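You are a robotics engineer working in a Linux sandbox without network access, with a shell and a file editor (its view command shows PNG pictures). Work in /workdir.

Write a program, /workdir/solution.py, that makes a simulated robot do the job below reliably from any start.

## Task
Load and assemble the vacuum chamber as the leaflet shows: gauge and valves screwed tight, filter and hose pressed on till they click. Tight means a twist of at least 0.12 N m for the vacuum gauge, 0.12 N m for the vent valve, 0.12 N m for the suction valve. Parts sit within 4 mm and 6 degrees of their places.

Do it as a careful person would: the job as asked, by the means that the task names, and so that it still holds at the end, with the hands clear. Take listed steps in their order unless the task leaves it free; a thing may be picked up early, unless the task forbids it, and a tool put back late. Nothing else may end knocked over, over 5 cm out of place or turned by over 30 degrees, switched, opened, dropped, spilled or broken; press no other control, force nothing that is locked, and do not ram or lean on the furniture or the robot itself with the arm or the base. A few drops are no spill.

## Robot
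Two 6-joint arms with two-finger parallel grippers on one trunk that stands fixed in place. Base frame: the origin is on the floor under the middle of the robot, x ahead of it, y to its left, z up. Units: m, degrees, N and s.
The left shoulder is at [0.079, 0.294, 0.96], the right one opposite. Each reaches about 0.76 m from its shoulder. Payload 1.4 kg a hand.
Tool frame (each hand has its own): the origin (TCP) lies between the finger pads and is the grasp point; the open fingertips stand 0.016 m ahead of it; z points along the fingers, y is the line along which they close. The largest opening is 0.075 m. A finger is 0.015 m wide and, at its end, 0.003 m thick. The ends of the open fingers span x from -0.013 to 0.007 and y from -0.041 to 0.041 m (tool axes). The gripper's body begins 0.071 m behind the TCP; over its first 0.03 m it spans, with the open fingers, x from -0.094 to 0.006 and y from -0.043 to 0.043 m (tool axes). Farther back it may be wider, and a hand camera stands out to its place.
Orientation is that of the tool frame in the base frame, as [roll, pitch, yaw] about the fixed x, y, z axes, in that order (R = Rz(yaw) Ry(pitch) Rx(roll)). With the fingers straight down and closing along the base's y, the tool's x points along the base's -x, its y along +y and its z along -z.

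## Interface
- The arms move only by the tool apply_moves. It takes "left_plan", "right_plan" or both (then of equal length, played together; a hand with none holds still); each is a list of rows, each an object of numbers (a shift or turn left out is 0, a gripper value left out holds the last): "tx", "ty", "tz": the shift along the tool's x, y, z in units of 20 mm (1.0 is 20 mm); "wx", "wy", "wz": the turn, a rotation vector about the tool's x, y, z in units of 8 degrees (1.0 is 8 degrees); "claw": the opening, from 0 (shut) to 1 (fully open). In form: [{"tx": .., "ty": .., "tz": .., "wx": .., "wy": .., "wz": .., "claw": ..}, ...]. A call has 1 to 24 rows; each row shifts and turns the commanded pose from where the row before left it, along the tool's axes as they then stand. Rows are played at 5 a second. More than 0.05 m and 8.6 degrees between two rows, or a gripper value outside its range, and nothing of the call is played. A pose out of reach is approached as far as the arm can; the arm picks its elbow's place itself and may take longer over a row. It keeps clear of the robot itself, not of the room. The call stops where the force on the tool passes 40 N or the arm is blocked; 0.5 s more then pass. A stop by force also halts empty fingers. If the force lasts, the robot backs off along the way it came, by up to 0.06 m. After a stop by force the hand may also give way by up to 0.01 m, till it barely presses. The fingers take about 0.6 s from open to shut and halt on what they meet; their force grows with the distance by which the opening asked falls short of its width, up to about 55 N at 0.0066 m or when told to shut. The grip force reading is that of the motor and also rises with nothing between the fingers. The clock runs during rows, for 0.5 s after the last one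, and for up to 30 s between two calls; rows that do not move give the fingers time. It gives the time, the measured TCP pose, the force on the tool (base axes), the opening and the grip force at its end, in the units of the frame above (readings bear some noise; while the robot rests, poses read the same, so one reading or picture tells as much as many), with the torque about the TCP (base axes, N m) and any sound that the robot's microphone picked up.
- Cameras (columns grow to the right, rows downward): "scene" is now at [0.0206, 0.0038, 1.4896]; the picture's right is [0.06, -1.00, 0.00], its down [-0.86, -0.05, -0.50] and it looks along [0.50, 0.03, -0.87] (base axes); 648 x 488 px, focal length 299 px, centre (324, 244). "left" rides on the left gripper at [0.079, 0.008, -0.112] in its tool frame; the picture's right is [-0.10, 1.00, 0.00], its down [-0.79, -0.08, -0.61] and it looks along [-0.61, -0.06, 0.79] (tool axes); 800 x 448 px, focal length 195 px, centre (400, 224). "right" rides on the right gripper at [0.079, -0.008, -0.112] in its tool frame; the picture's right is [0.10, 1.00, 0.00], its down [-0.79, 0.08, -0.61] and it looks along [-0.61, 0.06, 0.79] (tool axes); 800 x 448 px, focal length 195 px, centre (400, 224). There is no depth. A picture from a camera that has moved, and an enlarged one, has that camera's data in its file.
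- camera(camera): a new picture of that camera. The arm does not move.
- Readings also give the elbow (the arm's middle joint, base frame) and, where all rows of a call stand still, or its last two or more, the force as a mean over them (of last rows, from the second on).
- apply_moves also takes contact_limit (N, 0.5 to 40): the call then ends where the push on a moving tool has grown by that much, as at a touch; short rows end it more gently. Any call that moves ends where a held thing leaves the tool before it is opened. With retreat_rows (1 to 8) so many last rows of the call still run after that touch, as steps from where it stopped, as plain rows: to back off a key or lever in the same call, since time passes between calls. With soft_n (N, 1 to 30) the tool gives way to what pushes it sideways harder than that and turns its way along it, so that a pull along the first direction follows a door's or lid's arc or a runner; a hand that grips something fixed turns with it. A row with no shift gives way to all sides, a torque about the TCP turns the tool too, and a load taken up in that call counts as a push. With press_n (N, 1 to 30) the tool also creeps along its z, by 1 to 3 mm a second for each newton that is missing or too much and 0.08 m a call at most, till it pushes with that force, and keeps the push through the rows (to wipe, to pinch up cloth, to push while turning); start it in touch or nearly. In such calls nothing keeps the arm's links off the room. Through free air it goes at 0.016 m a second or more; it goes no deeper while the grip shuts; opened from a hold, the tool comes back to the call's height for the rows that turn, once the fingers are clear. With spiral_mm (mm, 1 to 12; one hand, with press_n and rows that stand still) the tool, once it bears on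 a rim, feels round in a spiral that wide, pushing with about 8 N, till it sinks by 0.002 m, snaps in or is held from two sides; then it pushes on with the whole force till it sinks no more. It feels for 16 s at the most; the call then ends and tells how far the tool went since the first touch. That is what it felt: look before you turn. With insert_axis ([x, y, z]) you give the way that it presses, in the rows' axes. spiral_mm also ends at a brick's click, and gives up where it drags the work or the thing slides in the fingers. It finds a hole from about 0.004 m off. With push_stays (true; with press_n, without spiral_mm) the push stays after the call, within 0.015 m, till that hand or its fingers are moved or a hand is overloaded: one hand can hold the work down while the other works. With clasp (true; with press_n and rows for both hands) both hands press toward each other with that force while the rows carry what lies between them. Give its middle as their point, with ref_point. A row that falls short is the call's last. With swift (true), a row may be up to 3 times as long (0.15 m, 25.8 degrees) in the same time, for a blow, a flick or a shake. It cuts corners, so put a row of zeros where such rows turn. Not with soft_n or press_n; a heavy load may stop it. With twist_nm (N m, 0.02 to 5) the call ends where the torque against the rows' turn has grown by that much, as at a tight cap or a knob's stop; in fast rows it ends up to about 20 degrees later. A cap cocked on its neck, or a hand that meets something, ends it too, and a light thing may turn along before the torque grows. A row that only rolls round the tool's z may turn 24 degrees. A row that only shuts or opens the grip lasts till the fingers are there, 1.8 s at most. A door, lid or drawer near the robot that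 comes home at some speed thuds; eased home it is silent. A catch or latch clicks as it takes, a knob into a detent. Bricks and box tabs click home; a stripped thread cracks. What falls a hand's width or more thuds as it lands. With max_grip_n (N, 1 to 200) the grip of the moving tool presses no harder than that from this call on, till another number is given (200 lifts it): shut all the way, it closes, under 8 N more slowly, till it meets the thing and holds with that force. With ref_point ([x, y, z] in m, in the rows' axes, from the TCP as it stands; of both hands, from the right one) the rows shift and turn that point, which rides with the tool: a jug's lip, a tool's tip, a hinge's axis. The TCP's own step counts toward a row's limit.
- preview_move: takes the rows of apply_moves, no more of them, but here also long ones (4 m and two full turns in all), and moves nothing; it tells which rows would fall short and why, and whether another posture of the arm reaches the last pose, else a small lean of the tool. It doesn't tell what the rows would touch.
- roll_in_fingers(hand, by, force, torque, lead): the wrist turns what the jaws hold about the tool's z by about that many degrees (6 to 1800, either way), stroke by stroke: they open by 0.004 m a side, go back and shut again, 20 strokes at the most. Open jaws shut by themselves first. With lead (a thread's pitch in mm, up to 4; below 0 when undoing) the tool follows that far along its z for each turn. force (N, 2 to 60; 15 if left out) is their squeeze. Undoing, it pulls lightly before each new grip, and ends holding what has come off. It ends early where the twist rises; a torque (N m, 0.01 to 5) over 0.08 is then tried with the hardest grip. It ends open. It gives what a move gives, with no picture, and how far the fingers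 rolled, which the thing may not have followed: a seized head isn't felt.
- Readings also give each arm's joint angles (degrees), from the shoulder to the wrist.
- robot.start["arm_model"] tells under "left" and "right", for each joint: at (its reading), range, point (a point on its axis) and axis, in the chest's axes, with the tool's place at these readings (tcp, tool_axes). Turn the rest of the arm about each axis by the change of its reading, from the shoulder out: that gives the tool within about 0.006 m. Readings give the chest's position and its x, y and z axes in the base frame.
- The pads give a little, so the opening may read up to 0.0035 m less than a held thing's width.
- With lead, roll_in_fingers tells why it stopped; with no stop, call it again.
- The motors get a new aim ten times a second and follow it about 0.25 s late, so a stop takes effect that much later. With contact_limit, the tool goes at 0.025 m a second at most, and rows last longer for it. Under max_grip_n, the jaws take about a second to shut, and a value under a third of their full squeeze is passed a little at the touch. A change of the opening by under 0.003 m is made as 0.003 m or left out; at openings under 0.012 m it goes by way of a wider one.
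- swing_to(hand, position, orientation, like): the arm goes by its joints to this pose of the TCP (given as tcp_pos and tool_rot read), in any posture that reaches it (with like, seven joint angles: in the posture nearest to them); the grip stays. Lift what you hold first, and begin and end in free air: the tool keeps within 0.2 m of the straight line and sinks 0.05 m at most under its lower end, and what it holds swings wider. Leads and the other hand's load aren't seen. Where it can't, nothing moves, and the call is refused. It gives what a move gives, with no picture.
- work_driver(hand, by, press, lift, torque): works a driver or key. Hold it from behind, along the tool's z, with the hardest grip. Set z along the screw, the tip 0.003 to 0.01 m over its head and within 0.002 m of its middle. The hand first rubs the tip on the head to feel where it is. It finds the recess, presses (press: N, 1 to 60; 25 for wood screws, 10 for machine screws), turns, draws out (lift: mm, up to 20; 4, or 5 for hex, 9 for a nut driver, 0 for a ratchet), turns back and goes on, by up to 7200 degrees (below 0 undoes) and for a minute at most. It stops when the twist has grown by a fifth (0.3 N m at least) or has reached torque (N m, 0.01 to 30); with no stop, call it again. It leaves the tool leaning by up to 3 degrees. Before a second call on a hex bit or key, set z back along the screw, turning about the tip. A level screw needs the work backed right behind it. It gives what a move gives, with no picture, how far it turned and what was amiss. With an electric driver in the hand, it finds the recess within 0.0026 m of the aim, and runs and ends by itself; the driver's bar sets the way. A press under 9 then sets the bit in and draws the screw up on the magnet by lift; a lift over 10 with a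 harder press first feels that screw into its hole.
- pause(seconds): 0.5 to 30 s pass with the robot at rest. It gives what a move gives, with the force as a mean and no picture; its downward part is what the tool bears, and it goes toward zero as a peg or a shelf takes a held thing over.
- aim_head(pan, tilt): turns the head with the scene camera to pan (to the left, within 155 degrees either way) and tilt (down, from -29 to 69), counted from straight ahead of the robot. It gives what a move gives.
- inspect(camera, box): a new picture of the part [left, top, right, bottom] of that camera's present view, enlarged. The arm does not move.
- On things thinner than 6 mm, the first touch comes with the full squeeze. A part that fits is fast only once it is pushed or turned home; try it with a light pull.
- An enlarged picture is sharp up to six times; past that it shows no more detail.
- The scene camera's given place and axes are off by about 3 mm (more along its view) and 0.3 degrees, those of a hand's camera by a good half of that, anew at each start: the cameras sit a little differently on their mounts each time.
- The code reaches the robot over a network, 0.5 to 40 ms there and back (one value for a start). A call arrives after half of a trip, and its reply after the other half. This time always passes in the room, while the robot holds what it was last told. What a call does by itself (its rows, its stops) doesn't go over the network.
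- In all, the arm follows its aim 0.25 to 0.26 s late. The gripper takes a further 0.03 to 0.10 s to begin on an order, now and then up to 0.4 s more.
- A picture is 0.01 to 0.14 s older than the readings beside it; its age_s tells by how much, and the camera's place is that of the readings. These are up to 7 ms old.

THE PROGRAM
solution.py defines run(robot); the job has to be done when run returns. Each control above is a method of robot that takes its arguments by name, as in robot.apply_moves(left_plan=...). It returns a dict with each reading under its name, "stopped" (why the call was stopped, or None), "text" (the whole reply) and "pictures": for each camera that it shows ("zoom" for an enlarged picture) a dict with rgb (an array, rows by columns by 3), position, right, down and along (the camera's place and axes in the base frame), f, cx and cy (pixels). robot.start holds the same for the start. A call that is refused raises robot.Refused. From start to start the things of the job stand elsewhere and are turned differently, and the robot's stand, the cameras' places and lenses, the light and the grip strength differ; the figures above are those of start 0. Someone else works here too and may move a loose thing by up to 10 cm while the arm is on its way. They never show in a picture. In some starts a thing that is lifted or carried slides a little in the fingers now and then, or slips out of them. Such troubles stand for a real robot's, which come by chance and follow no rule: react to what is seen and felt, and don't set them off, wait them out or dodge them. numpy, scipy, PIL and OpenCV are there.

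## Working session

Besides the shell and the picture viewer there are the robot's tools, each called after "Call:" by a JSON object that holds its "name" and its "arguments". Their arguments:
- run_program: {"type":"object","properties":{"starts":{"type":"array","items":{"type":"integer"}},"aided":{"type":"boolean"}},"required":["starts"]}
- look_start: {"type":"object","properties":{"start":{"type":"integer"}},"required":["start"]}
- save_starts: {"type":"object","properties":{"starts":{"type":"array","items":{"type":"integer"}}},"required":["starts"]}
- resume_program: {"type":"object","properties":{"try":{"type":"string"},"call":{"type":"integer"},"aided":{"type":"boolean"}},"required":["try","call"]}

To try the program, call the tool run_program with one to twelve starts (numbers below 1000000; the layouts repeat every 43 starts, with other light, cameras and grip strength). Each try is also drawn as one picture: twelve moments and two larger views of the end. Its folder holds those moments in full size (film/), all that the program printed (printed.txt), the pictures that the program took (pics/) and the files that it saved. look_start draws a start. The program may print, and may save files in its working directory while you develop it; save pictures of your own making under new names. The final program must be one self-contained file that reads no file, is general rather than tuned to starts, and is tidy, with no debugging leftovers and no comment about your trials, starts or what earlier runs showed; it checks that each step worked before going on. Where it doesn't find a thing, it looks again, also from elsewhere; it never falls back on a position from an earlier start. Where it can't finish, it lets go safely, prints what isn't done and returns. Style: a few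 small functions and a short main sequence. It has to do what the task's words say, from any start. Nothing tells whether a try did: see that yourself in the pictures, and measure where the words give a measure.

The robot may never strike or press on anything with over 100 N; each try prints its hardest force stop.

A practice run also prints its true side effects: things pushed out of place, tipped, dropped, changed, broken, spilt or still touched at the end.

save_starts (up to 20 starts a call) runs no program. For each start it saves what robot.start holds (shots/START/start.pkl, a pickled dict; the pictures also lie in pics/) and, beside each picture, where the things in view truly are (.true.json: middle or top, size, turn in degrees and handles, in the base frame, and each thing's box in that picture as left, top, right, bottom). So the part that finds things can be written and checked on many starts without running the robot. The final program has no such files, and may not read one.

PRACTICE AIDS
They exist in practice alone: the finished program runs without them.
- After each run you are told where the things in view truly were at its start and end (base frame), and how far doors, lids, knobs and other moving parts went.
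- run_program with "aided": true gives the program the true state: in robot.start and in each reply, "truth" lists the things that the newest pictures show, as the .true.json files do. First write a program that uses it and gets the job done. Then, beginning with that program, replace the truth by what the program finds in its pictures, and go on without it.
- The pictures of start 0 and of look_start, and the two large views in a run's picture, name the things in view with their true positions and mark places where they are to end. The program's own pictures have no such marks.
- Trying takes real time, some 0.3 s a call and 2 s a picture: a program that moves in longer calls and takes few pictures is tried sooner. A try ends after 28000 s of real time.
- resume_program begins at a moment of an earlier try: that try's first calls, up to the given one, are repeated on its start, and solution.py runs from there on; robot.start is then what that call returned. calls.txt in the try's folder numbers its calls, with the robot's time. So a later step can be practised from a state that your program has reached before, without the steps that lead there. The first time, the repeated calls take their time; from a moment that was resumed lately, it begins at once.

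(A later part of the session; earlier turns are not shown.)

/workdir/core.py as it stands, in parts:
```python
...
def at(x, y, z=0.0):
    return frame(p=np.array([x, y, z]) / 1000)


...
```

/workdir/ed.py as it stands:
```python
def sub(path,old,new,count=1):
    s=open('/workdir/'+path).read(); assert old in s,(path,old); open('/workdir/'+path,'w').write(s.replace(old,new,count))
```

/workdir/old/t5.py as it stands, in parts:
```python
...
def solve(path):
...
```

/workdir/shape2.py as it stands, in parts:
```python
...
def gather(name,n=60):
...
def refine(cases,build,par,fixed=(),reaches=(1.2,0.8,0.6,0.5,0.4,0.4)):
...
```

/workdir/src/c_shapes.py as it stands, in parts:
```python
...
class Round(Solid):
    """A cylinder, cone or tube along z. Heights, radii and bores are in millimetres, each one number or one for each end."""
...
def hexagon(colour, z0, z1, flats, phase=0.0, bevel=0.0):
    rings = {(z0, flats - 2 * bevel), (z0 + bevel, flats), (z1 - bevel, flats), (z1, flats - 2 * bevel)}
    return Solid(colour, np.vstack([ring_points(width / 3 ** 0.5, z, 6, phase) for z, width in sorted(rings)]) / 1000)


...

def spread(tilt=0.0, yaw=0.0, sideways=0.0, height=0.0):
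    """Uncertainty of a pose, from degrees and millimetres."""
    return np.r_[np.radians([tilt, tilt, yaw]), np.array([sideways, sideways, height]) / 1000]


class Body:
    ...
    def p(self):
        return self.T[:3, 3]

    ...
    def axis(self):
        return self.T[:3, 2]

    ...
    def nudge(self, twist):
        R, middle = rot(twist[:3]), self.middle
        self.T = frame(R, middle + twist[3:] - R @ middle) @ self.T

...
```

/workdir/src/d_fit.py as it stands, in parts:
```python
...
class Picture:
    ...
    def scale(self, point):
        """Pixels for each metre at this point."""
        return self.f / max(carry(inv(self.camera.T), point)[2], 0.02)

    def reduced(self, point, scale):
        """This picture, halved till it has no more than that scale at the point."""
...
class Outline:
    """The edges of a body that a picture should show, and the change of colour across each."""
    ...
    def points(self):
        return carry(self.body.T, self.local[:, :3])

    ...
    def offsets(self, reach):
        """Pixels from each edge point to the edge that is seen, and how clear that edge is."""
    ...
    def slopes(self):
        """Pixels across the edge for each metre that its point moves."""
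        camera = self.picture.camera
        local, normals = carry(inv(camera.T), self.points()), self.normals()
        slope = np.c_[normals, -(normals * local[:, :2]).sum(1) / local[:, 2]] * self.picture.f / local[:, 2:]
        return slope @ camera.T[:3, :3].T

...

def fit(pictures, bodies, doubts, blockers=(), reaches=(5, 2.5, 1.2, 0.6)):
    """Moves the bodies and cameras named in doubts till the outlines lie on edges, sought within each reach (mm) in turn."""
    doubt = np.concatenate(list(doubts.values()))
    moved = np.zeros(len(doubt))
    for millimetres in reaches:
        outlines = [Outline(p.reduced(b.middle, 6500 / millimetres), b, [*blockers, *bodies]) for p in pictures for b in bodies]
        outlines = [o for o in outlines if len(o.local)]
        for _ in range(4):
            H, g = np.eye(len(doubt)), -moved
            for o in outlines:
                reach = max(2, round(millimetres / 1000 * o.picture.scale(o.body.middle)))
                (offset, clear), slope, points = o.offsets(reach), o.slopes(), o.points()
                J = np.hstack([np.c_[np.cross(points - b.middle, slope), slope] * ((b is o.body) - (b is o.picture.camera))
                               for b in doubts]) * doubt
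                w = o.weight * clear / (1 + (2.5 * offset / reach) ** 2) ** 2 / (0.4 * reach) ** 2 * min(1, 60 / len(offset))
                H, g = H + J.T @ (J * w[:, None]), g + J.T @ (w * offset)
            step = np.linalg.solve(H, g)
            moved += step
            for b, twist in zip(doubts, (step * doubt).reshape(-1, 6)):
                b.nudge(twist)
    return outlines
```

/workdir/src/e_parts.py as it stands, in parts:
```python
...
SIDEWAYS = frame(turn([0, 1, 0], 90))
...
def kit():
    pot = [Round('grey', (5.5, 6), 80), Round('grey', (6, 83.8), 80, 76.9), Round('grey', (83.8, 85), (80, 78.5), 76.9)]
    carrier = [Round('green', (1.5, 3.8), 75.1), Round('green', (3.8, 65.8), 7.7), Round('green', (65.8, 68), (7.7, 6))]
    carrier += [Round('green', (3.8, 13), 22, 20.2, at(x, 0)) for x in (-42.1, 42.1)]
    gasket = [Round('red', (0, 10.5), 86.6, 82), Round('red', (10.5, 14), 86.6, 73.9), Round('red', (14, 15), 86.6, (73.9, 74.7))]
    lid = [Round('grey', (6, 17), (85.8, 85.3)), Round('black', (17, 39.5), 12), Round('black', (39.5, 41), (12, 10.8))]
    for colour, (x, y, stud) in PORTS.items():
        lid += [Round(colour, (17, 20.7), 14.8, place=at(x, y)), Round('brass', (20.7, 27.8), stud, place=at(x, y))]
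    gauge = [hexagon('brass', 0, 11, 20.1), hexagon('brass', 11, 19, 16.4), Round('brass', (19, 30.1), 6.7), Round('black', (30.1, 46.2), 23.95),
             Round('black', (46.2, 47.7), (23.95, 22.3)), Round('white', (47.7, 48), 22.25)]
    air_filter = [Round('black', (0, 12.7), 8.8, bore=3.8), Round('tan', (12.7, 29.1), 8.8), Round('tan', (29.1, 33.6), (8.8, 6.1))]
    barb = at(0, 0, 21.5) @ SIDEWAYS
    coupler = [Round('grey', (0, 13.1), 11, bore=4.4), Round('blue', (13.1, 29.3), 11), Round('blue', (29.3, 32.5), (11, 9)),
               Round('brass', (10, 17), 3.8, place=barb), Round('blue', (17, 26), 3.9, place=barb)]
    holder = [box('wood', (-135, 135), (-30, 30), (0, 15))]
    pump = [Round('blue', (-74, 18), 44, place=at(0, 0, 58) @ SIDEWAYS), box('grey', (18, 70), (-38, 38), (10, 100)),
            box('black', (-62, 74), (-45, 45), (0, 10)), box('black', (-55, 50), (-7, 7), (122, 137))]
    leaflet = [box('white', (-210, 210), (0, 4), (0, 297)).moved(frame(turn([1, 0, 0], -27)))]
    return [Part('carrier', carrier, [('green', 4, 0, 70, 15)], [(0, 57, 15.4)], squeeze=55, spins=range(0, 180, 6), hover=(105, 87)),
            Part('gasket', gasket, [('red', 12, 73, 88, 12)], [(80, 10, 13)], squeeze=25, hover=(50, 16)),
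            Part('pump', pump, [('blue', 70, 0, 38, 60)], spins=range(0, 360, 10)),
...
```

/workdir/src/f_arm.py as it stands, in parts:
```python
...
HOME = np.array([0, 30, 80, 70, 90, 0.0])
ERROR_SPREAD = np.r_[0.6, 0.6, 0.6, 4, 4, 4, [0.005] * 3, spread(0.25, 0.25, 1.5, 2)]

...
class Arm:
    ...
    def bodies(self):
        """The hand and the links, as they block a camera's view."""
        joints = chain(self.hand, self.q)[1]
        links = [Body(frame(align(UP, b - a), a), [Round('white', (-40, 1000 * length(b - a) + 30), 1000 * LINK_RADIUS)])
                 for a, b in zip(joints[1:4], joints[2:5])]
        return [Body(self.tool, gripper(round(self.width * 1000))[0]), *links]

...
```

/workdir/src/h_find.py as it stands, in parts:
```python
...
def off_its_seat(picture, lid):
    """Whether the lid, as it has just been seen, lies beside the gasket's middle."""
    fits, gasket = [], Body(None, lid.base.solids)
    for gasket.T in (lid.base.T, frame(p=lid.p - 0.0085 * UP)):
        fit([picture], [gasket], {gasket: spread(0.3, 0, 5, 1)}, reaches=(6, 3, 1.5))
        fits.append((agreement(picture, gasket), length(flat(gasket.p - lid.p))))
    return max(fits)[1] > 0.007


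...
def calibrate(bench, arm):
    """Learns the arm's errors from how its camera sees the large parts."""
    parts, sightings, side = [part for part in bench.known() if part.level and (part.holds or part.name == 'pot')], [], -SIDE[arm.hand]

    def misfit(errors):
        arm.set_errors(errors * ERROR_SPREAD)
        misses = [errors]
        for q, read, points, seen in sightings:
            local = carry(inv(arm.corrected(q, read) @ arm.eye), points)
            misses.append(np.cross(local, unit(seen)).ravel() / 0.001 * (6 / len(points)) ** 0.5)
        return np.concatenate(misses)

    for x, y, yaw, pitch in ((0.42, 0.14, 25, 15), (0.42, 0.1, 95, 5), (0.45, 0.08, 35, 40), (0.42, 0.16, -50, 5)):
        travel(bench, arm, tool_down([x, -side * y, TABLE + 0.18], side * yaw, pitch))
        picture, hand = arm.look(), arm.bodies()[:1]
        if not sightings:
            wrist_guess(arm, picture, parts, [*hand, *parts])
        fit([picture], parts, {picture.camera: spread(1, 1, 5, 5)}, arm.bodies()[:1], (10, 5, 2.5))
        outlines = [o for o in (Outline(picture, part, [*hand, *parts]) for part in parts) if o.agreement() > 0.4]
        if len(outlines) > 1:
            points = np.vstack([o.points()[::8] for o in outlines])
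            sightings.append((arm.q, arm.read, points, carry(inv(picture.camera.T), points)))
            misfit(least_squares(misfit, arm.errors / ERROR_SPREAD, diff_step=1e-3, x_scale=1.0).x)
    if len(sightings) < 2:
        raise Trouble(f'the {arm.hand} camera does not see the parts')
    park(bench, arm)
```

```bash
cd /workdir && cat st1.py | head -40; python st1.py | cut -c1-200; ls runs | tail -30
```

```text
import re,glob,sys
import numpy as np
for f in sorted(glob.glob('runs/03[2-5]_start*/out.txt')):
    L=open(f).read().split('\n'); rows=[]; cur=None
    for l in L:
        m=re.match(r'\[(\d+) (\d+)s\]',l)
        if not m: continue
        n=int(m.group(1))
        a=re.search(r'< approach (\S+(?: valve)?) .*pitch (-?\d+) yaw.*hold (\[.*\]) -> (\w+) \[(.*)\] pitch (-?\d+)',l)
        if a: last=a
        if '> line_up' in l and 'lid' in l and (cur is None or cur['done']):
            cur=dict(n=n,name=last.group(1),pitch=int(last.group(6)),pp=int(last.group(2)),loads=[],ch=[],tries=0,done=False,t0=int(m.group(2)),out='',w=0); rows.append(cur)
        if cur and not cur['done']:
            if '> line_up' in l: cur['tries']+=1
            b=re.search(r"< inspect_load.*\[([\d.]+)\]', '\[(.*?)\] tilt (\d+)/(\d+)', 'w ([\d.]+)",l)
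            if b: cur['loads'].append((float(b.group(1)),np.array(b.group(2).split(),float),int(b.group(3)),int(b.group(4)))); cur['w']=b.group(5)
            c=re.search(r"< inspect_chamber.*', '\[(.*?)\] tilt.*rel \[(.*?)\]",l)
            if c: cur['ch'].append((np.array(c.group(1).split(),float),np.array(c.group(2).split(),float)))
            if 'TROUBLE' in l: cur['out']=l.split('TROUBLE in ')[1][:50]; cur['done']=True; cur['t']=int(m.group(2))-cur['t0']
            if '> tighten' in l or '> push_home' in l: cur['done']=True; cur['t']=int(m.group(2))-cur['t0']; cur['out']='ok'
        elif cur and cur['out']=='ok':
            if 'TROUBLE' in l: cur['out']='then '+l.split('TROUBLE in ')[1][:50]
            if 'DONE' in l: cur['out']='DONE'
    for r in rows:
        if not r['loads'] or not r['ch']: continue
        s,e,te,tt=r['loads'][-1]
        print(f.split('/')[1][1:].replace('_start',':'),r['n'],r['name'][:4],'%+d'%r['pitch'],'x%d'%r['tries'],'%ds'%r.get('t',-1),'w',r['w'],'s%.2f'%s,'tilt %d/%d'%(te,tt),(e-r['ch'][-1][0])[:2].round(0),r['ch'][-1][1].round(0),r['out'])
32:14 231 gaug +10 x1 36s w 46.5 s0.73 tilt 1/0 [ 0. -0.] [ 0. 56. 25.] DONE
32:14 365 suct -50 x1 35s w 25.8 s0.66 tilt 3/0 [-1. -1.] [-48. -29.  22.] DONE
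32:14 496 vent -50 x1 48s w 25.8 s0.71 tilt 1/0 [ 0. -1.] [ 48. -28.  24.] DONE
32:14 646 filt -50 x1 37s w 16.8 s0.69 tilt 3/4 [-0.  0.] [ 48. -28.  64.] then approach the left arm was stopped: stopped in row 
32:14 696 coup -60 x1 26s w 20.7 s0.81 tilt 2/2 [ 5. -5.] [-49. -28.  64.] then approach no hand can take the filter toward its pl
32:20 197 gaug +10 x1 45s w 46.4 s0.69 tilt 1/0 [0. 0.] [ 0. 56. 25.] DONE
32:20 386 vent -50 x5 166s w 20.5 s0.53 tilt 0/12 [ 1. -1.] [ 48. -28.  35.] stand_on the vent valve does not find its place on
32:20 531 suct -60 x1 35s w 25.6 s0.57 tilt 1/0 [ 0. -2.] [-47. -28.  24.] DONE
32:21 304 gaug +40 x1 48s w 46.7 s0.55 tilt 1/0 [ 0. -0.] [-1. 56. 25.] then wind a pose is out of the left arm's reach
32:21 361 suct -50 x1 52s w 26.0 s0.60 tilt 1/0 [ 0. -0.] [-48. -28.  22.] DONE
32:21 511 vent -50 x1 30s w 26.0 s0.71 tilt 1/0 [ 0. -0.] [ 49. -28.  26.] DONE
32:25 253 gaug +30 x1 32s w 46.5 s0.72 tilt 0/0 [0. 0.] [-0. 56. 26.] DONE
32:25 418 suct +30 x1 32s w 21.5 s0.58 tilt 1/0 [ 1. -2.] [-48. -28.  26.] DONE
32:25 529 vent -50 x1 39s w 25.9 s0.72 tilt 1/0 [-0.  2.] [ 48. -28.  23.] DONE
32:25 673 coup -60 x1 27s w 20.9 s0.82 tilt 1/2 [ 4. -5.] [-49. -28.  65.] then inspect_part the coupler is not where it was
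32:25 731 coup +30 x1 41s w 20.8 s0.84 tilt 0/0 [-1. -8.] [-48. -28.  65.] then inspect_part the coupler is not where it was
34:13 228 gaug +30 x1 40s w 46.4 s0.73 tilt 0/0 [ 0. -0.] [-0. 57. 25.] DONE
34:13 403 suct -50 x1 31s w 25.8 s0.66 tilt 2/0 [-1. -2.] [-47. -28.  20.] DONE
34:13 542 vent -50 x1 38s w 25.8 s0.54 tilt 3/0 [ 0. -0.] [ 49. -27.  26.] then tighten the vent valve does not stand on its stud
34:13 593 vent +10 x1 66s w 24.7 s0.63 tilt 1/1 [ -7. -13.] [ 48. -29.  33.] inspect_chamber the lid is not where it was
34:14 214 gaug +10 x1 40s w 46.2 s0.73 tilt 0/0 [-0. -0.] [ 0. 56. 25.] DONE
34:14 348 suct -50 x1 37s w 25.8 s0.67 tilt 2/0 [ 0. -1.] [-49. -29.  25.] DONE
34:14 500 vent -50 x1 30s w 25.8 s0.68 tilt 1/0 [0. 0.] [ 48. -28.  25.] DONE
34:14 652 filt -50 x2 108s w 16.8 s0.63 tilt 6/9 [2. 1.] [ 48. -27.  64.] DONE
34:14 725 coup -60 x1 23s w 20.7 s0.80 tilt 2/1 [ 6. -4.] [-49. -28.  65.] DONE
34:20 267 suct -50 x2 113s w 20.5 s0.66 tilt 12/12 [3. 2.] [-48. -31.  30.] stand_on a pose is out of the right arm's reach
34:20 353 vent -40 x1 16s w 26.3 s0.54 tilt 1/4 [ 2. 12.] [ 53. -23.  54.] inspect_chamber the lid is not where it was
34:20 431 vent -50 x1 23s w 25.2 s0.58 tilt 1/2 [ 2. 10.] [ 48. -28.  35.] inspect_chamber the lid is not where it was
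34:25 249 gaug +30 x1 29s w 46.4 s0.71 tilt 1/0 [ 0. -0.] [-0. 56. 26.] DONE
34:25 428 suct -50 x1 44s w 25.7 s0.64 tilt 2/0 [-1. -1.] [-48. -28.  21.] DONE
34:25 549 vent -50 x1 35s w 25.8 s0.69 tilt 1/0 [0. 0.] [ 48. -28.  23.] DONE
34:25 696 coup -60 x1 25s w 20.8 s0.84 tilt 1/1 [ 4. -6.] [-49. -29.  66.] then inspect_part the coupler is not where it was
34:25 758 filt -50 x1 53s w 16.9 s0.65 tilt 2/2 [1. 0.] [ 48. -28.  63.] DONE
34:25 843 coup +50 x1 40s w 20.3 s0.77 tilt 0/1 [0. 8.] [-49. -28.  65.] DONE
34:3 235 gaug +20 x1 23s w 46.5 s0.70 tilt 1/0 [ 1. -0.] [ 0. 57. 25.] DONE
34:3 377 suct -50 x1 36s w 25.8 s0.61 tilt 2/0 [ 0. -0.] [-48. -28.  25.] DONE
34:3 557 vent -50 x1 39s w 25.8 s0.67 tilt 1/0 [0. 1.] [ 48. -28.  23.] DONE
34:3 700 filt -60 x1 32s w 16.5 s0.68 tilt 2/0 [ 1. -1.] [ 50. -28.  61.] DONE
34:3 736 coup -50 x3 55s w 21.0 s0.68 tilt 6/12 [ 0. -6.] [-46. -32.  60.] inspect_chamber the lid is not where it was
34:5 272 gaug +20 x1 43s w 46.4 s0.69 tilt 0/0 [0. 1.] [-0. 56. 25.] DONE
34:5 401 suct -50 x2 84s w 20.3 s0.66 tilt 3/0 [2. 0.] [-48. -27.  21.] DONE
34:5 556 vent -60 x1 36s w 25.7 s0.65 tilt 1/0 [0. 1.] [ 47. -27.  24.] DONE
34:5 759 filt -50 x5 120s w 16.8 s0.58 tilt 0/1 [ 0. -1.] [ 48. -29.  88.] stand_on the filter does not find its place on the
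34:5 861 coup -60 x1 37s w 20.7 s0.79 tilt 1/1 [ 3. -7.] [-49. -27.  65.] then inspect_part the coupler is not where it was
34:5 911 filt -50 x1 33s w 16.8 s0.61 tilt 2/1 [-0.  0.] [ 49. -28.  70.] DONE
34:7 351 suct -50 x1 39s w 26.0 s0.64 tilt 2/0 [-1. -1.] [-48. -28.  22.] DONE
34:7 476 vent -50 x1 33s w 22.8 s0.68 tilt 0/0 [0. 0.] [ 49. -28.  24.] DONE
34:7 636 gaug -30 x2 47s w 46.5 s0.88 tilt 1/0 [1. 0.] [-1. 57. 24.] DONE
34:7 769 filt +50 x1 27s w 16.1 s0.81 tilt 1/1 [ 0. -1.] [ 49. -28.  64.] DONE
34:7 801 coup -60 x1 37s w 20.7 s0.57 tilt 1/1 [-1. -6.] [-49. -28.  64.] DONE
35:1 267 gaug +30 x1 48s w 46.2 s0.76 tilt 0/0 [ 0. -0.] [ 1. 56. 26.] then tighten the gauge has left its stud
35:1 348 suct -50 x1 39s w 25.9 s0.70 tilt 2/0 [ 1. -0.] [-49. -28.  25.] DONE
35:1 508 vent -60 x5 146s w 25.9 s0.44 tilt 1/10 [ 0. -2.] [ 49. -29.  32.] stand_on the vent valve does not find its place on
35:10 250 gaug +10 x1 24s w 46.4 s0.68 tilt 1/0 [-0.  0.] [ 0. 56. 26.] DONE
35:10 577 suct -50 x1 36s w 25.8 s0.70 tilt 2/0 [-0. -2.] [-48. -28.  22.] DONE
35:10 773 vent -60 x1 32s w 23.2 s0.70 tilt 2/0 [-2.  0.] [ 48. -30.  26.] DONE
35:10 909 filt -60 x1 31s w 16.7 s0.82 tilt 1/1 [-0.  2.] [ 48. -29.  64.] DONE
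35:10 943 coup -60 x1 26s w 20.5 s0.84 tilt 1/2 [-6.  6.] [-49. -28.  65.] then inspect_part the coupler is not where it was
35:10 991 coup -70 x1 26s w 20.9 s0.85 tilt 1/2 [-8.  1.] [-49. -28.  64.] ok
35:15 213 suct +50 x2 45s w 26.1 s0.73 tilt 4/3 [ 2. -1.] [-46. -29.  28.] inspect_chamber the lid is not where it was
35:15 263 vent -50 x5 92s w 25.8 s0.73 tilt 0/1 [ 145. -162.] [ 48. -28.  34.] stand_on the vent valve does not find its place on
35:15 410 vent -50 x5 104s w 25.8 s0.74 tilt 0/1 [ 145. -159.] [ 49. -28.  33.] stand_on the vent valve does not find its place on
35:15 514 gaug -40 x1 21s w 46.4 s0.76 tilt 4/4 [ 144. -161.] [-4. 66. 31.] line_up a pose is out of the right arm's reach
35:19 264 suct -50 x1 58s w 25.8 s0.70 tilt 3/0 [-0. -1.] [-48. -28.  23.] DONE
35:19 394 vent -60 x1 51s w 25.8 s0.59 tilt 2/0 [-1.  1.] [ 49. -28.  23.] DONE
35:2 238 suct -50 x1 39s w 25.9 s0.55 tilt 2/0 [-0.  0.] [-49. -29.  23.] DONE
35:2 357 vent -50 x1 36s w 25.7 s0.68 tilt 1/0 [-1.  1.] [ 49. -28.  25.] DONE
35:2 474 gaug -30 x1 32s w 46.4 s0.71 tilt 16/12 [0. 2.] [-22. 105.   9.] line_up a pose is out of the right arm's reach
35:2 516 gaug -60 x1 20s w 46.4 s0.81 tilt 0/1 [-1.  0.] [-2. 55. 34.] line_up a pose is out of the right arm's reach
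35:2 551 gaug -60 x1 21s w 46.4 s0.74 tilt 11/10 [-1.  1.] [-11.  81.  18.] line_up a pose is out of the right arm's reach
35:2 587 gaug -60 x1 30s w 46.4 s0.83 tilt 0/1 [0. 1.] [-1. 58. 34.] line_up a pose is out of the right arm's reach
35:2 628 gaug -60 x2 76s w 46.4 s0.82 tilt 0/1 [ 1. -0.] [ 1. 54. 34.] stand_on a pose is out of the right arm's reach
35:2 718 gaug -50 x1 48s w 47.3 s0.78 tilt 12/7 [-2. -1.] [ 1. 55. 32.] inspect_chamber the lid is not where it was
35:26 232 gaug +20 x1 31s w 46.5 s0.72 tilt 1/0 [-0.  1.] [-2. 56. 29.] DONE
35:26 385 suct -50 x1 45s w 25.8 s0.68 tilt 1/2 [-2.  1.] [-48. -27.  28.] then sits the suction valve is not seen in its place
35:26 437 vent -50 x4 104s w 20.3 s0.61 tilt 13/11 [-4. -4.] [ 42. -35.  29.] inspect_chamber the lid is not where it was
35:26 700 suct -50 x1 30s w 25.6 s0.68 tilt 2/0 [ 0. -2.] [-47. -27.  20.] then inspect_chamber the lid is not where it was
35:26 889 suct +10 x1 43s w 20.5 s0.68 tilt 2/0 [ 0. -0.] [-48. -27.  25.] ok
35:6 224 gaug -40 x1 47s w 46.7 s0.80 tilt 1/4 [1. 0.] [-0. 56. 34.] stand_on a pose is out of the right arm's reach
35:6 273 suct -70 x1 42s w 25.8 s0.62 tilt 1/0 [-1.  0.] [-49. -28.  28.] DONE
35:6 512 gaug +10 x1 24s w 46.7 s0.67 tilt 0/0 [ 1. -0.] [-0. 56. 24.] DONE
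35:6 643 vent -50 x1 36s w 21.5 s0.70 tilt 1/0 [1. 0.] [ 48. -28.  24.] DONE
35:6 779 filt -50 x5 291s w 16.8 s0.79 tilt 3/57 [ 80. -57.] [ 50. -26.  89.] stand_on the filter does not find its place on the
35:64 211 gaug +40 x1 37s w 46.2 s0.55 tilt 1/0 [ 0. -1.] [-0. 57. 24.] DONE
35:64 360 suct -50 x1 28s w 25.9 s0.50 tilt 1/6 [-1.  0.] [-49. -28.  27.] then sits the suction valve is not seen in its place
35:64 424 vent -50 x1 28s w 25.5 s0.66 tilt 1/0 [-1.  0.] [ 48. -29.  25.] DONE
35:64 532 suct -60 x1 23s w 20.0 s0.61 tilt 0/0 [-1.  0.] [-48. -28.  25.] stand_on a pose is out of the right arm's reach
032_start14
032_start17
032_start19
032_start20
032_start21
032_start22
032_start23
032_start24
032_start25
032_start4
032_start8
033_start23
034_start13
034_start14
034_start20
034_start21
034_start25
034_start3
034_start5
034_start7
035_start1
035_start10
035_start15
035_start19
035_start2
035_start26
035_start31
035_start6
035_start64
036_start2
```

```bash
cd /workdir && cat bench1.py; cat shape2.py; cat big.py
```

```text
"""replays in-hand sequences with the present estimator; python bench1.py tag names"""
from seq import *
import os,time
from multiprocessing import Pool
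def tr(truth,name):
    t=[t for t in truth if t['name']==name]; return t[0] if t else None
def upgrade(B):
    new={p.name:p for p in kit()}
    for n,p in B.parts.items():
        for k,v in vars(new[n]).items(): vars(p).setdefault(k,v)
        if n!='lid' and os.environ.get('SHAPE'): p.shape(new[n].solids)
def replay(s):
    cv2.setNumThreads(1); out=[]; state=None
    for e in s:
        name,B,a,k,pics,truth=load(e['f']); upgrade(B); arm=a[1]; p=arm.load
        if state: arm.held,p.sharp=state[:2]; vars(arm).update(state[2])
        elif 'take_up' in G: core.take_up(arm,p,arm.held)
        t0=time.process_time()
        try: core.inspect_load(B,arm); ok=1
        except Trouble: ok=0
        state=arm.held,p.sharp,{k:v for k,v in vars(arm).items() if k in ('taken',)}
        r=dict(f=e['f'],name=p.name,ok=ok,sharp=p.sharp,tilt=angle(p.axis,UP),true=e['t']['tilt'] if e['t'] else np.nan,pitch=np.degrees(np.arctan2(-arm.tool[2,0],-arm.tool[2,2])),cpu=time.process_time()-t0,T=p.T,rel=None,
               view=angle(p.axis,(arm.tool@arm.eye)[:3,3]-p.middle),slid=e['t'] and (p.middle-e['t']['centre'])*1000)
        n=int(e['f'].split('_')[-3]); g=e['f'].replace('%04d_inspect_load'%n,'%04d_inspect_chamber'%(n+1))
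        if os.path.exists(g) and e['t'] and p.name in STUDS:
            T=p.T; lp=pics[0]; name,B,a,k,pics,truth=load(g); upgrade(B); arm=a[1]; arm.load.T=T; arm.held=state[0]; lid=a[2]; tl=tr(truth,'chamber lid')
            try:
                core.inspect_chamber(*a,**k)
                if 'inspect_port' in G: Arm.look=lambda s,points=None: lp; core.inspect_port(B,arm,lid)
                port=carry(lid.T,stud_of(p,0)[:3,3]); tport=np.array(tl['centre'])-0.0205*UP+turn(UP,bearing(lid.T[:3,0]))@stud_of(p,0)[:3,3]
                if tl['tilt']<2 and length(port-tport)<0.025:
                    d=(p.middle-port-(e['t']['centre']-tport))*1000; fwd=unit(flat(-arm.tool[:3,0] if r['pitch']<0 else -arm.tool[:3,0])); r['rel']=np.array([d@fwd,d@np.cross(UP,fwd),d[2]])
            except Trouble: r['ok']=0
        out.append(r)
    return out
def report(R):
    rows=[r for s in R for r in s]
    for name in sorted({r['name'] for r in rows}):
        for lo,hi in ((-90,-55),(-55,-15),(-15,35),(35,90)):
            X=[r for r in rows if r['name']==name and lo<r['pitch']<=hi and r['true']<15 and (r['rel'] is not None or name not in STUDS)]
            if len(X)>3:
                te=np.array([abs(r['tilt']-r['true']) for r in X]); rel=np.array([r['rel'] for r in X if r['rel'] is not None] or [[0,0,0]])
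                print('%-8s %4d n%3d tilt err %.1f/%.1f >3.5:%2d'%(name[:8],lo,len(X),np.median(te),np.percentile(te,90),(te>3.5).sum()),'rel med',np.median(rel,0).round(1),'p90 dev',np.percentile(np.abs(rel-np.median(rel,0)),90,axis=0).round(1),'lat p90 %.1f'%np.percentile(np.hypot(*rel[:,:2].T),90))
    print('not ok',[r['f'][6:].replace('_start',':').replace('/case_',' ')[:10] for r in rows if not r['ok']],'cpu %.2f'%np.mean([r['cpu'] for r in rows]))
if __name__=='__main__':
    S=[s for s in sequences() if any(n in s[0]['name'] for n in sys.argv[2:])]
    with Pool(2) as P: R=P.map(replay,S,1)
    pickle.dump(R,open('v/bench_%s.pkl'%sys.argv[1],'wb')); report(R)
"""refines shape parameters on saved pictures"""
from seq import *
import random
class O2(Outline):
    def keep(self,mask):
        if not hasattr(self,'which'): self.which=np.arange(len(self.local))
        self.which=self.which[mask]; self.local=self.local[mask]
def gather(name,n=60):
    R=pickle.load(open('v/bench_old.pkl','rb')); out=[]
    for s in R:
        rs=[r for r in s if r['name']==name and r['ok'] and r['sharp']>0.55 and abs(r['tilt']-r['true'])<4]
        for r in rs[:2]:
            _,B,a,k,pics,truth=load(r['f']); pics[0].rgb=np.uint8(pics[0].rgb); out.append((pics[0],r['T'],a[1].bodies()[:1],r['view']))
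    for f in sorted(glob.glob('runs/03[45]*/f*_part_%s.jpg'%name.replace(' ','_')))[::2]:
        _,B,a,k,pics,truth=load(f.replace('/f0','/case_0').rsplit('_part_',1)[0]+'_inspect_part.pkl')
        try: core.inspect_part(*a,**k)
        except Trouble: continue
        if a[2].sharp>0.6: out.append((pics[0],a[2].T,B.blockers(a[2]),-1))
    random.seed(1); random.shuffle(out); return out[:n]
def refine(cases,build,par,fixed=(),reaches=(1.2,0.8,0.6,0.5,0.4,0.4)):
    names=[n for n in par if n not in fixed]; bodies=[Body(T,build(par)) for _,T,_,_ in cases]
    for mmr in reaches:
        S=build(par); SD=[build({**par,n:par[n]+0.003}) for n in names]; Hs=np.eye(len(names))/1.0; gs=np.zeros(len(names)); ag=[]
        for (pic,_,bl,_),b in zip(cases,bodies):
            b.shape(S); fit([pic],[b],{b:spread(3,3,2,2)},bl,(mmr,)); v=pic.reduced(b.middle,6500/mmr); o=O2(v,b,bl); ag.append(agreement(pic,b,bl))
            r=max(2,round(mmr/1000*v.scale(b.middle))); off,cl=o.offsets(r); sl=o.slopes(); X=o.points(); J=np.zeros((len(X),6+len(names)))
            J[:,:6]=np.c_[np.cross(X-b.middle,sl),sl]*spread(5,5,5,5); eye=carry(inv(b.T),v.camera.p); base=[np.vstack(s.edges(eye,o.spacing)) for s in S]
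            for k,sd in enumerate(SD):
                d=[np.zeros_like(e) if np.array_equal(x.corners,y.corners) or len(e2:=np.vstack(x.edges(eye,o.spacing)))!=len(e) else e2-e for x,y,e in zip(sd,S,base)]
                J[:,6+k]=(((np.vstack(d)[o.which,:3]/0.003).clip(-0.003,0.003)@b.T[:3,:3].T)*sl).sum(1)
            w=o.weight*cl/(1+(2.5*off/r)**2)**2/(0.4*r)**2*min(1,60/len(off)); H=J.T@(J*w[:,None]); g=J.T@(w*off); Hi=np.linalg.inv(H[:6,:6]+np.eye(6))
            Hs+=H[6:,6:]-H[6:,:6]@Hi@H[:6,6:]; gs+=g[6:]-H[6:,:6]@Hi@g[:6]
        for n,s in zip(names,np.linalg.solve(Hs,gs)): par[n]+=float(np.clip(1.5*s,-0.6,0.6))
        print('agree %.3f'%np.mean(ag),end=' ')
    sd=np.sqrt(np.diag(np.linalg.inv(Hs))); print(len(cases),' '.join(f'{n}={par[n]:.2f}({s:.2f})' for n,s in zip(names,sd)),flush=True)
    return bodies
def bevelled(colour,z0,z1,flats,c0,c1,phase=0,d0=None,d1=None):
    rings=[(z0,flats-2*c0),(z0+(d0 or c0),flats),(z1-(d1 or c1),flats),(z1,flats-2*c1)]
    return Solid(colour,np.vstack([ring_points(f/3**0.5,z,6,phase) for z,f in rings])/1000)
if __name__=='__main__':
    name=sys.argv[1]; colour='blue' if name[0]=='s' else 'red'; cv2.setNumThreads(1)
    def build(p): return [hexagon('brass',0,p['nz'],p['nut']),Round(colour,(p['nz'],p['b0']),p['ring']),bevelled('brass',p['b0'],p['b1'],p['af'],p['c0'],p['c1'],30,None,p['d1']),
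        Round('grey',(p['b1'],p['n1']),p['nr']),Round('grey',(p['n1'],p['top']),(p['nr'],p['tr'])),box(colour,(p['h0'],p['h1']),(-p['hw'],p['hw']),(p['hz0'],p['hz1']))]
    par=dict(nz=10.6,nut=20,b0=15.3,ring=10.1,b1=41,af=20.9,c0=0.9,c1=0.9,d1=0.9,n1=51.2,nr=4.2 if name[0]=='s' else 3.6,top=54,tr=3 if name[0]=='s' else 2.5,h0=11.4,h1=14.2,hw=4.1,hz0=17.4,hz1=38)
    refine(gather(name),build,par,('top',))
from c5 import *
def big(files,size=480,cols=3,fitit=True):
    ims=[]
    for f in files:
        name,B,a,k,pics,truth=load(f); arm=a[1]; p=a[2] if name=='inspect_part' else arm.load
        new={q.name:q for q in kit()}; p.shape(new[p.name].solids)
        try: getattr(core,name)(*a,**k)
        except Trouble: pass
        pic=pics[0]; c=pic.project(p.middle); r=p.radius*0.85*pic.scale(p.middle); s=size/2/r
        M=np.array([[s,0,size/2-s*c[0]],[0,s,size/2-s*c[1]]]); im=cv2.warpAffine(cv2.convertScaleAbs(pic.rgb[:,:,::-1].copy(),alpha=min(3,130/np.median(pic.rgb))),M,(size,size),flags=cv2.INTER_CUBIC)
        o=Outline(pic,p,B.blockers(p)); off,cl=o.offsets(3)
        for q,f_,c_ in zip(o.pixels(),off,cl): cv2.circle(im,tuple(np.int32((M@[*q,1])*16)),16,(0,255,0) if abs(f_)<1.3 and c_>0.3 else (255,0,255),-1,cv2.LINE_AA,4)
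        cv2.putText(im,f[6:].replace('_start',':').replace('/case_',' ')[:10]+' %.2f'%p.sharp,(2,14),0,0.5,(0,255,255)); ims.append(im)
    ims+= [ims[0]*0]*(-len(ims)%cols); cv2.imwrite('v/m.jpg',np.vstack([np.hstack(ims[i:i+cols]) for i in range(0,len(ims),cols)]))
if __name__=='__main__': big([glob.glob('runs/0%s_start%s/case_%04d_*'%(*x.split(':')[:2],int(x.split(':')[2])))[0] for x in sys.argv[1:]])
```

```bash
cd /workdir && cat > shape3.py <<'EOF'
from shape2 import *
name=sys.argv[1]; cv2.setNumThreads(1)
if name=='filter':
    def build(p): return [Round('black',(0,p['b']),p['rb'],bore=p['bore']),Round('tan',(p['b'],p['c']),p['r']),Round('tan',(p['c'],p['top']),(p['r'],p['rt']))]
    par=dict(b=12.7,rb=8.8,bore=3.8,c=29.1,r=8.8,top=33.6,rt=6.1); fixed=()
elif name=='coupler':
    def build(p):
        barb=at(0,0,p['bz'])@SIDEWAYS
        return [Round('grey',(0,p['b']),p['rg'],bore=p['bore']),Round('blue',(p['b'],p['c']),p['r']),Round('blue',(p['c'],p['top']),(p['r'],p['rt'])),
               Round('brass',(10,p['e']),p['rbr'],place=barb),Round('blue',(p['e'],26),p['rh'],place=barb)]
    par=dict(b=13.1,rg=11,bore=4.7,c=29.3,r=11,top=32.5,rt=9,bz=21.5,e=17,rbr=3.8,rh=3.9); fixed=()
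else:
    def build(p): return [hexagon('brass',0,p['a'],p['fa']),hexagon('brass',p['a'],p['b'],p['fb']),Round('brass',(p['b'],p['c']),p['rs']),Round('black',(p['c'],p['d']),p['r']),
             Round('black',(p['d'],p['top']),(p['r'],p['rt'])),Round('white',(p['top'],p['top']+0.3),p['rw'])]
    par=dict(a=11,fa=20.1,b=19,fb=16.4,c=30.1,rs=6.7,d=46.2,r=23.95,top=47.7,rt=22.3,rw=22.25); fixed=()
cases=gather(name); refine(cases,build,par,fixed)
pickle.dump([(c[1],c[3]) for c in cases],open('v/cases_%s.pkl'%name,'wb'))
print(sorted(int(c[3]) for c in cases))
EOF
(timeout 560 python shape3.py filter > v/s_filter.txt 2>&1 &  timeout 560 python shape3.py coupler > v/s_coupler.txt 2>&1; wait); cat v/s_filter.txt v/s_coupler.txt
```

```text
agree 0.733 agree 0.733 agree 0.731 agree 0.731 agree 0.729 agree 0.729 41 b=12.83(0.06) rb=8.80(0.04) bore=3.80(1.00) c=29.47(0.13) r=8.74(0.03) top=33.86(0.14) rt=6.10(0.03)
[-1, -1, -1, -1, -1, -1, -1, -1, -1, -1, -1, -1, -1, 17, 17, 17, 18, 18, 18, 18, 18, 18, 18, 26, 26, 29, 29, 68, 69, 81, 81, 122, 122, 122, 123, 126, 126, 126, 127, 142, 142]
Traceback (most recent call last):
  File "/workdir/shape3.py", line 16, in <module>
    cases=gather(name); refine(cases,build,par,fixed)
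  File "/workdir/shape2.py", line 15, in gather
    _,B,a,k,pics,truth=load(f.replace('/f0','/case_0').rsplit('_part_',1)[0]+'_inspect_part.pkl')
                       ~~~~^^^^^^^^^^^^^^^^^^^^^^^^^^^^^^^^^^^^^^^^^^^^^^^^^^^^^^^^^^^^^^^^^^^^^^
  File "/workdir/case.py", line 9, in load
    name,blob,taken,truth=pickle.load(open(f,'rb')); B,a,k,_=L(io.BytesIO(blob)).load()
                                      ~~~~^^^^^^^^
FileNotFoundError: [Errno 2] No such file or directory: 'runs/034_start5/f1043_inspect_part.pkl'
```

```bash
cd /workdir && sed -i "s#f.replace('/f0','/case_0')#f.replace('/f0','/case_0').replace('/f1','/case_1')#" shape2.py && (timeout 560 python shape3.py gauge > v/s_gauge.txt 2>&1 &  timeout 560 python shape3.py coupler > v/s_coupler.txt 2>&1; wait); cat v/s_gauge.txt v/s_coupler.txt; ls runs/034_start14 | grep -i "load_filter\|load_coupler"; ls runs/035_start6 | grep -i "load_filter"
```

```text
agree 0.754 agree 0.755 agree 0.754 agree 0.754 agree 0.754 agree 0.753 60 a=10.55(0.08) fa=20.02(0.07) b=19.23(0.16) fb=16.35(0.13) c=30.72(0.11) rs=6.83(0.06) d=46.76(0.16) r=24.07(0.08) top=48.22(0.16) rt=22.28(0.07) rw=22.27(0.07)
[-1, -1, -1, -1, -1, -1, -1, -1, -1, -1, -1, -1, -1, -1, -1, -1, -1, -1, -1, -1, 1, 3, 3, 4, 5, 6, 10, 12, 21, 21, 22, 22, 22, 23, 23, 41, 42, 51, 51, 51, 51, 51, 53, 53, 59, 60, 60, 61, 62, 69, 69, 69, 101, 101, 102, 102, 120, 120, 122, 176]
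agree 0.776 agree 0.780 agree 0.776 agree 0.774 agree 0.774 agree 0.774 60 b=13.23(0.04) rg=11.03(0.02) bore=4.70(1.00) c=29.57(0.08) r=11.04(0.02) top=32.76(0.08) rt=9.00(0.02) bz=21.63(0.08) e=17.07(0.03) rbr=3.83(0.02) rh=3.83(0.02)
[-1, -1, -1, -1, -1, -1, -1, -1, -1, -1, -1, -1, -1, -1, -1, -1, -1, -1, -1, -1, -1, -1, -1, 26, 27, 27, 28, 28, 28, 28, 28, 28, 28, 28, 28, 28, 28, 28, 28, 28, 28, 29, 29, 29, 29, 31, 32, 32, 32, 33, 38, 39, 60, 83, 84, 91, 91, 91, 91, 91]
f0632_load_filter.jpg
f0634_load_filter.jpg
f0652_load_filter.jpg
f0655_load_filter.jpg
f0660_load_filter.jpg
f0663_load_filter.jpg
f0667_load_filter.jpg
f0670_load_filter.jpg
f0678_load_filter.jpg
f0682_load_filter.jpg
f0688_load_filter.jpg
f0691_load_filter.jpg
f0697_load_filter.jpg
f0702_load_filter.jpg
f0708_load_filter.jpg
f0725_load_coupler.jpg
f0728_load_coupler.jpg
f0733_load_coupler.jpg
f0738_load_coupler.jpg
f0757_load_coupler.jpg
f0761_load_filter.jpg
f0763_load_filter.jpg
f0779_load_filter.jpg
f0781_load_filter.jpg
f0788_load_filter.jpg
f0791_load_filter.jpg
f0794_load_filter.jpg
f0798_load_filter.jpg
f0804_load_filter.jpg
f0809_load_filter.jpg
f0812_load_filter.jpg
f0816_load_filter.jpg
f0821_load_filter.jpg
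f0826_load_filter.jpg
f0832_load_filter.jpg
f0837_load_filter.jpg
f0842_load_filter.jpg
f0848_load_filter.jpg
f0853_load_filter.jpg
f0857_load_filter.jpg
f0866_load_filter.jpg
f0871_load_filter.jpg
f0879_load_filter.jpg
f0882_load_filter.jpg
f0886_load_filter.jpg
f0894_load_filter.jpg
f0905_load_filter.jpg
f0910_load_filter.jpg
f0915_load_filter.jpg
f0920_load_filter.jpg
f0923_load_filter.jpg
f0927_load_filter.jpg
```

```bash
cd /workdir && python big.py 34:14:632 34:14:655 34:14:667 34:14:691 34:14:728 34:14:738 && echo ok
```

```text
ok
```

View /workdir/v/m.jpg

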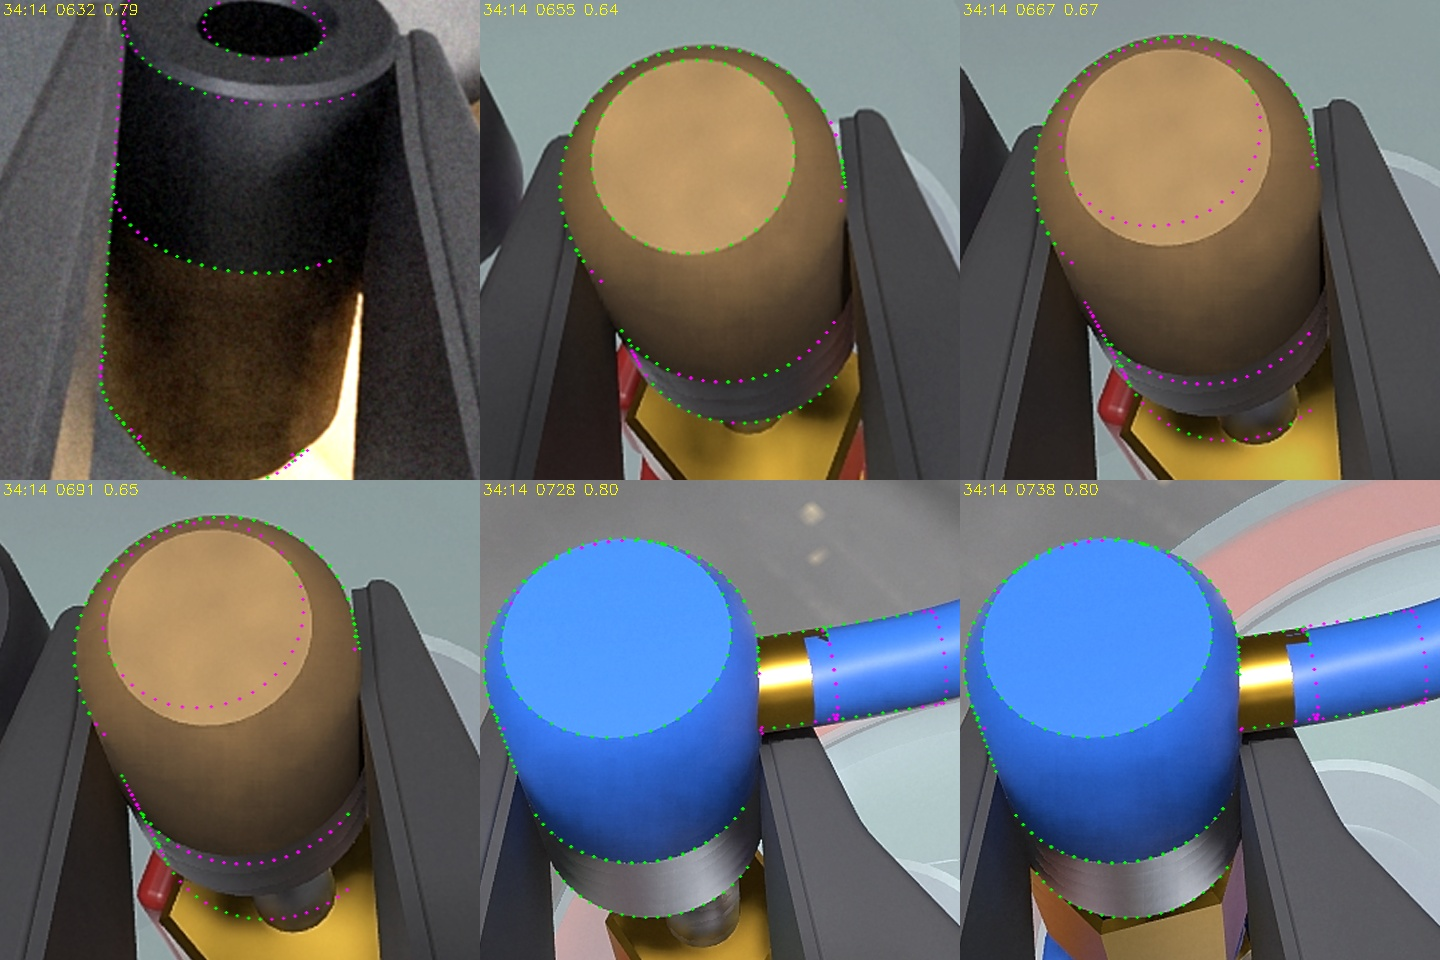

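```bash
cd /workdir && mkdir -p old/src7 && cp src/*.py old/src7/ && cat > e1.py <<'EOF'
from ed import sub
import re
sub('src/c_shapes.py','''def spread(tilt=0.0, yaw=0.0, sideways=0.0, height=0.0):
    """Uncertainty of a pose, from degrees and millimetres."""
    return np.r_[np.radians([tilt, tilt, yaw]), np.array([sideways, sideways, height]) / 1000]
''','''def spread(tilt=0.0, spin=0.0, sideways=0.0, height=0.0, axes=np.eye(3)):
    """Uncertainty of a pose about and along these axes, from degrees and millimetres; the tilt may be one number or one for each axis."""
    return np.kron(np.eye(2), axes) * np.r_[np.radians([*np.broadcast_to(tilt, 2), spin]), np.array([sideways, sideways, height]) / 1000]
''')
s=open('src/d_fit.py').read()
s=s[:s.index('def fit(pictures')]+'''def fit(picture, body, doubt, blockers, reaches, seen=None):
    """Moves a body till its outline lies on edges, sought within each reach (mm) in turn; or moves the camera, by the bodies that are seen."""
    moved = np.zeros(6)
    for millimetres in reaches:
        outlines = [Outline(picture.reduced(b.middle, 6500 / millimetres), b, [*blockers, *(seen or [])]) for b in seen or [body]]
        for _ in range(4):
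            H, g = np.eye(6), -moved
            for o in (o for o in outlines if len(o.local)):
                reach = max(2, round(millimetres / 1000 * o.picture.scale(o.body.middle)))
                (offset, clear), slope = o.offsets(reach), o.slopes() * (-1 if seen else 1)
                J = np.c_[np.cross(o.points() - body.middle, slope), slope] @ doubt
                w = o.weight * clear / (1 + (2.5 * offset / reach) ** 2) ** 2 / (0.4 * reach) ** 2 * min(1, 60 / len(offset))
                H, g = H + J.T @ (J * w[:, None]), g + J.T @ (w * offset)
            step = np.linalg.solve(H, g)
            moved += step
            body.nudge(doubt @ step)
'''
open('src/d_fit.py','w').write(s)
sub('src/f_arm.py','spread(0.25, 0.25, 1.5, 2)]','np.diag(spread(0.25, 0.25, 1.5, 2))]')
sub('src/h_find.py','fit([picture], parts, {picture.camera: spread(1, 1, 5, 5)}, arm.bodies()[:1], (10, 5, 2.5))','fit(picture, picture.camera, spread(1, 1, 5, 5), hand, (10, 5, 2.5), parts)')
sub('src/h_find.py','fit([picture], [gasket], {gasket: spread(0.3, 0, 5, 1)}, reaches=(6, 3, 1.5))','fit(picture, gasket, spread(0.3, 0, 5, 1), [], (6, 3, 1.5))')
for f in ('src/h_find.py','src/i_job.py'):
    s=open(f).read(); s=re.sub(r'fit\(\[picture\], \[(\w+)\], \{\w+: (.*?\))\}, ',r'fit(picture, \1, \2, ',s); open(f,'w').write(s)
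sub('src/e_parts.py',"[Round('black', (0, 12.7), 8.8, bore=3.8), Round('tan', (12.7, 29.1), 8.8), Round('tan', (29.1, 33.6), (8.8, 6.1))]","[Round('black', (0, 12.8), 8.8, bore=3.8), Round('tan', (12.8, 29.5), 8.75), Round('tan', (29.5, 33.9), (8.75, 6.1))]")
sub('src/e_parts.py',"[Round('grey', (0, 13.1), 11, bore=4.4), Round('blue', (13.1, 29.3), 11), Round('blue', (29.3, 32.5), (11, 9)),","[Round('grey', (0, 13.2), 11, bore=4.8), Round('blue', (13.2, 29.5), 11), Round('blue', (29.5, 32.7), (11, 9)),")
sub('src/e_parts.py',"""[hexagon('brass', 0, 11, 20.1), hexagon('brass', 11, 19, 16.4), Round('brass', (19, 30.1), 6.7), Round('black', (30.1, 46.2), 23.95),
             Round('black', (46.2, 47.7), (23.95, 22.3)), Round('white', (47.7, 48), 22.25)]""","""[hexagon('brass', 0, 10.6, 20), hexagon('brass', 10.6, 19.2, 16.3), Round('brass', (19.2, 30.6), 6.8), Round('black', (30.6, 46.6), 24),
             Round('black', (46.6, 48.1), (24, 22.25)), Round('white', (48.1, 48.4), 22.25)]""")
EOF
python e1.py; grep -n "fit(" src/*.py | cut -c1-170; cat seq.py; cat build.py
```

```text
src/d_fit.py:152:def fit(picture, body, doubt, blockers, reaches, seen=None):
src/h_find.py:102:def spin_to_fit(picture, part, blockers=(), within=180):
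src/h_find.py:128:    fit(picture, part, doubt_of(part, max(reach, 5)), blockers, (reach, reach / 2))
src/h_find.py:130:        spin_to_fit(picture, part, blockers, within)
src/h_find.py:131:    fit(picture, part, doubt_of(part, 3, 2), blockers, (2, 1, 0.5) if picture.scale(part.middle) > 3000 else (2, 1))
src/h_find.py:203:        fit(picture, gasket, spread(0.3, 0, 5, 1), [], (6, 3, 1.5))
src/h_find.py:223:        spin_to_fit(picture, part, chamber, 60)
src/h_find.py:317:    def misfit(errors):
src/h_find.py:330:        fit(picture, picture.camera, spread(1, 1, 5, 5), hand, (10, 5, 2.5), parts)
src/h_find.py:335:            misfit(least_squares(misfit, arm.errors / ERROR_SPREAD, diff_step=1e-3, x_scale=1.0).x)
src/i_job.py:25:    fit(picture, part, spread(6, 8 * keyed, 4, 4), blockers, (8, 4, 2))
src/i_job.py:27:        spin_to_fit(picture, part, blockers, 45)
src/i_job.py:28:    fit(picture, part, spread(3, 5 * keyed, 2, 2), blockers, (2, 1, 0.5))
src/i_job.py:57:    fit(picture, base, spread(0, 700 * doubt * keyed, 0.7, 0.4), blockers, (3, 1.5, 0.8) if keyed else (1, 0.7))
src/i_job.py:217:        fit(picture, part, spread(3, 10 * (len(part.spins) > 1), 3, 3), blockers, reaches)
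src/j_steps.py:126:    spin_to_fit(arm.look(part.hull), part, bench.blockers(part))
src/j_steps.py:185:        spin_to_fit(arm.look(part.hull), part, bench.blockers(part))
"""in-hand sequences from saved cases"""
from case import *
import os
def sequences():
    if os.path.exists('v/seqs.pkl'): return pickle.load(open('v/seqs.pkl','rb'))
    out=[]
    for run in sorted(glob.glob('runs/03[2-9]_start*')):
        last=None
        for f in sorted(glob.glob(run+'/case_*inspect_load.pkl')):
            name,blob,taken,truth=pickle.load(open(f,'rb')); B,a,k,_=L(io.BytesIO(blob)).load(); arm=a[1]; p=arm.load
            key=(p.name,arm.hand,p.origin.tobytes())
            t=[t for t in truth if t['name']==TRUE.get(p.name,p.name)]
            if key!=last: out.append([]); last=key
            out[-1].append(dict(f=f,name=p.name,tool=arm.tool,held=arm.held,t=t and min(t,key=lambda t:length(t['centre']-arm.tool[:3,3])),w=arm.width,pivot=p.pivot,sharp=getattr(p,'sharp',0)))
    pickle.dump(out,open('v/seqs.pkl','wb')); return out
if __name__=='__main__':
    for s in sequences():
        if s[0]['name'] not in STUDS or not all(e['t'] for e in s): continue
        h=s[0]['held']; row=[]
        for e in s:
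            T=e['tool']@h; d=carry(inv(e['tool']),e['t']['centre'])-carry(h,e['pivot'])
            row.append((angle(T[:3,2],UP),e['t']['tilt'],d*1000,e['w']*1000))
        if max(abs(r[0]-r[1]) for r in row)>4.5:
            print(s[0]['f'][6:].replace('_start',':').replace('/case_',' ')[:12],s[0]['name'][:4],' '.join('%.0f/%d'%r[:2] for r in row[:14]),'w',round(row[0][3],1),round(row[-1][3],1))
    print(len([s for s in sequences() if s[0]['name'] in STUDS]))
import sys,glob
core='\n\n'.join(open(f).read().rstrip('\n')+'\n' for f in sorted(glob.glob('/workdir/src/[a-z]_*.py')))
open('/workdir/core.py','w').write(core)
tail=''.join('\n\n'+open('/workdir/'+f).read() for f in sys.argv[1:])
open('/workdir/solution.py','w').write(core+tail)
```

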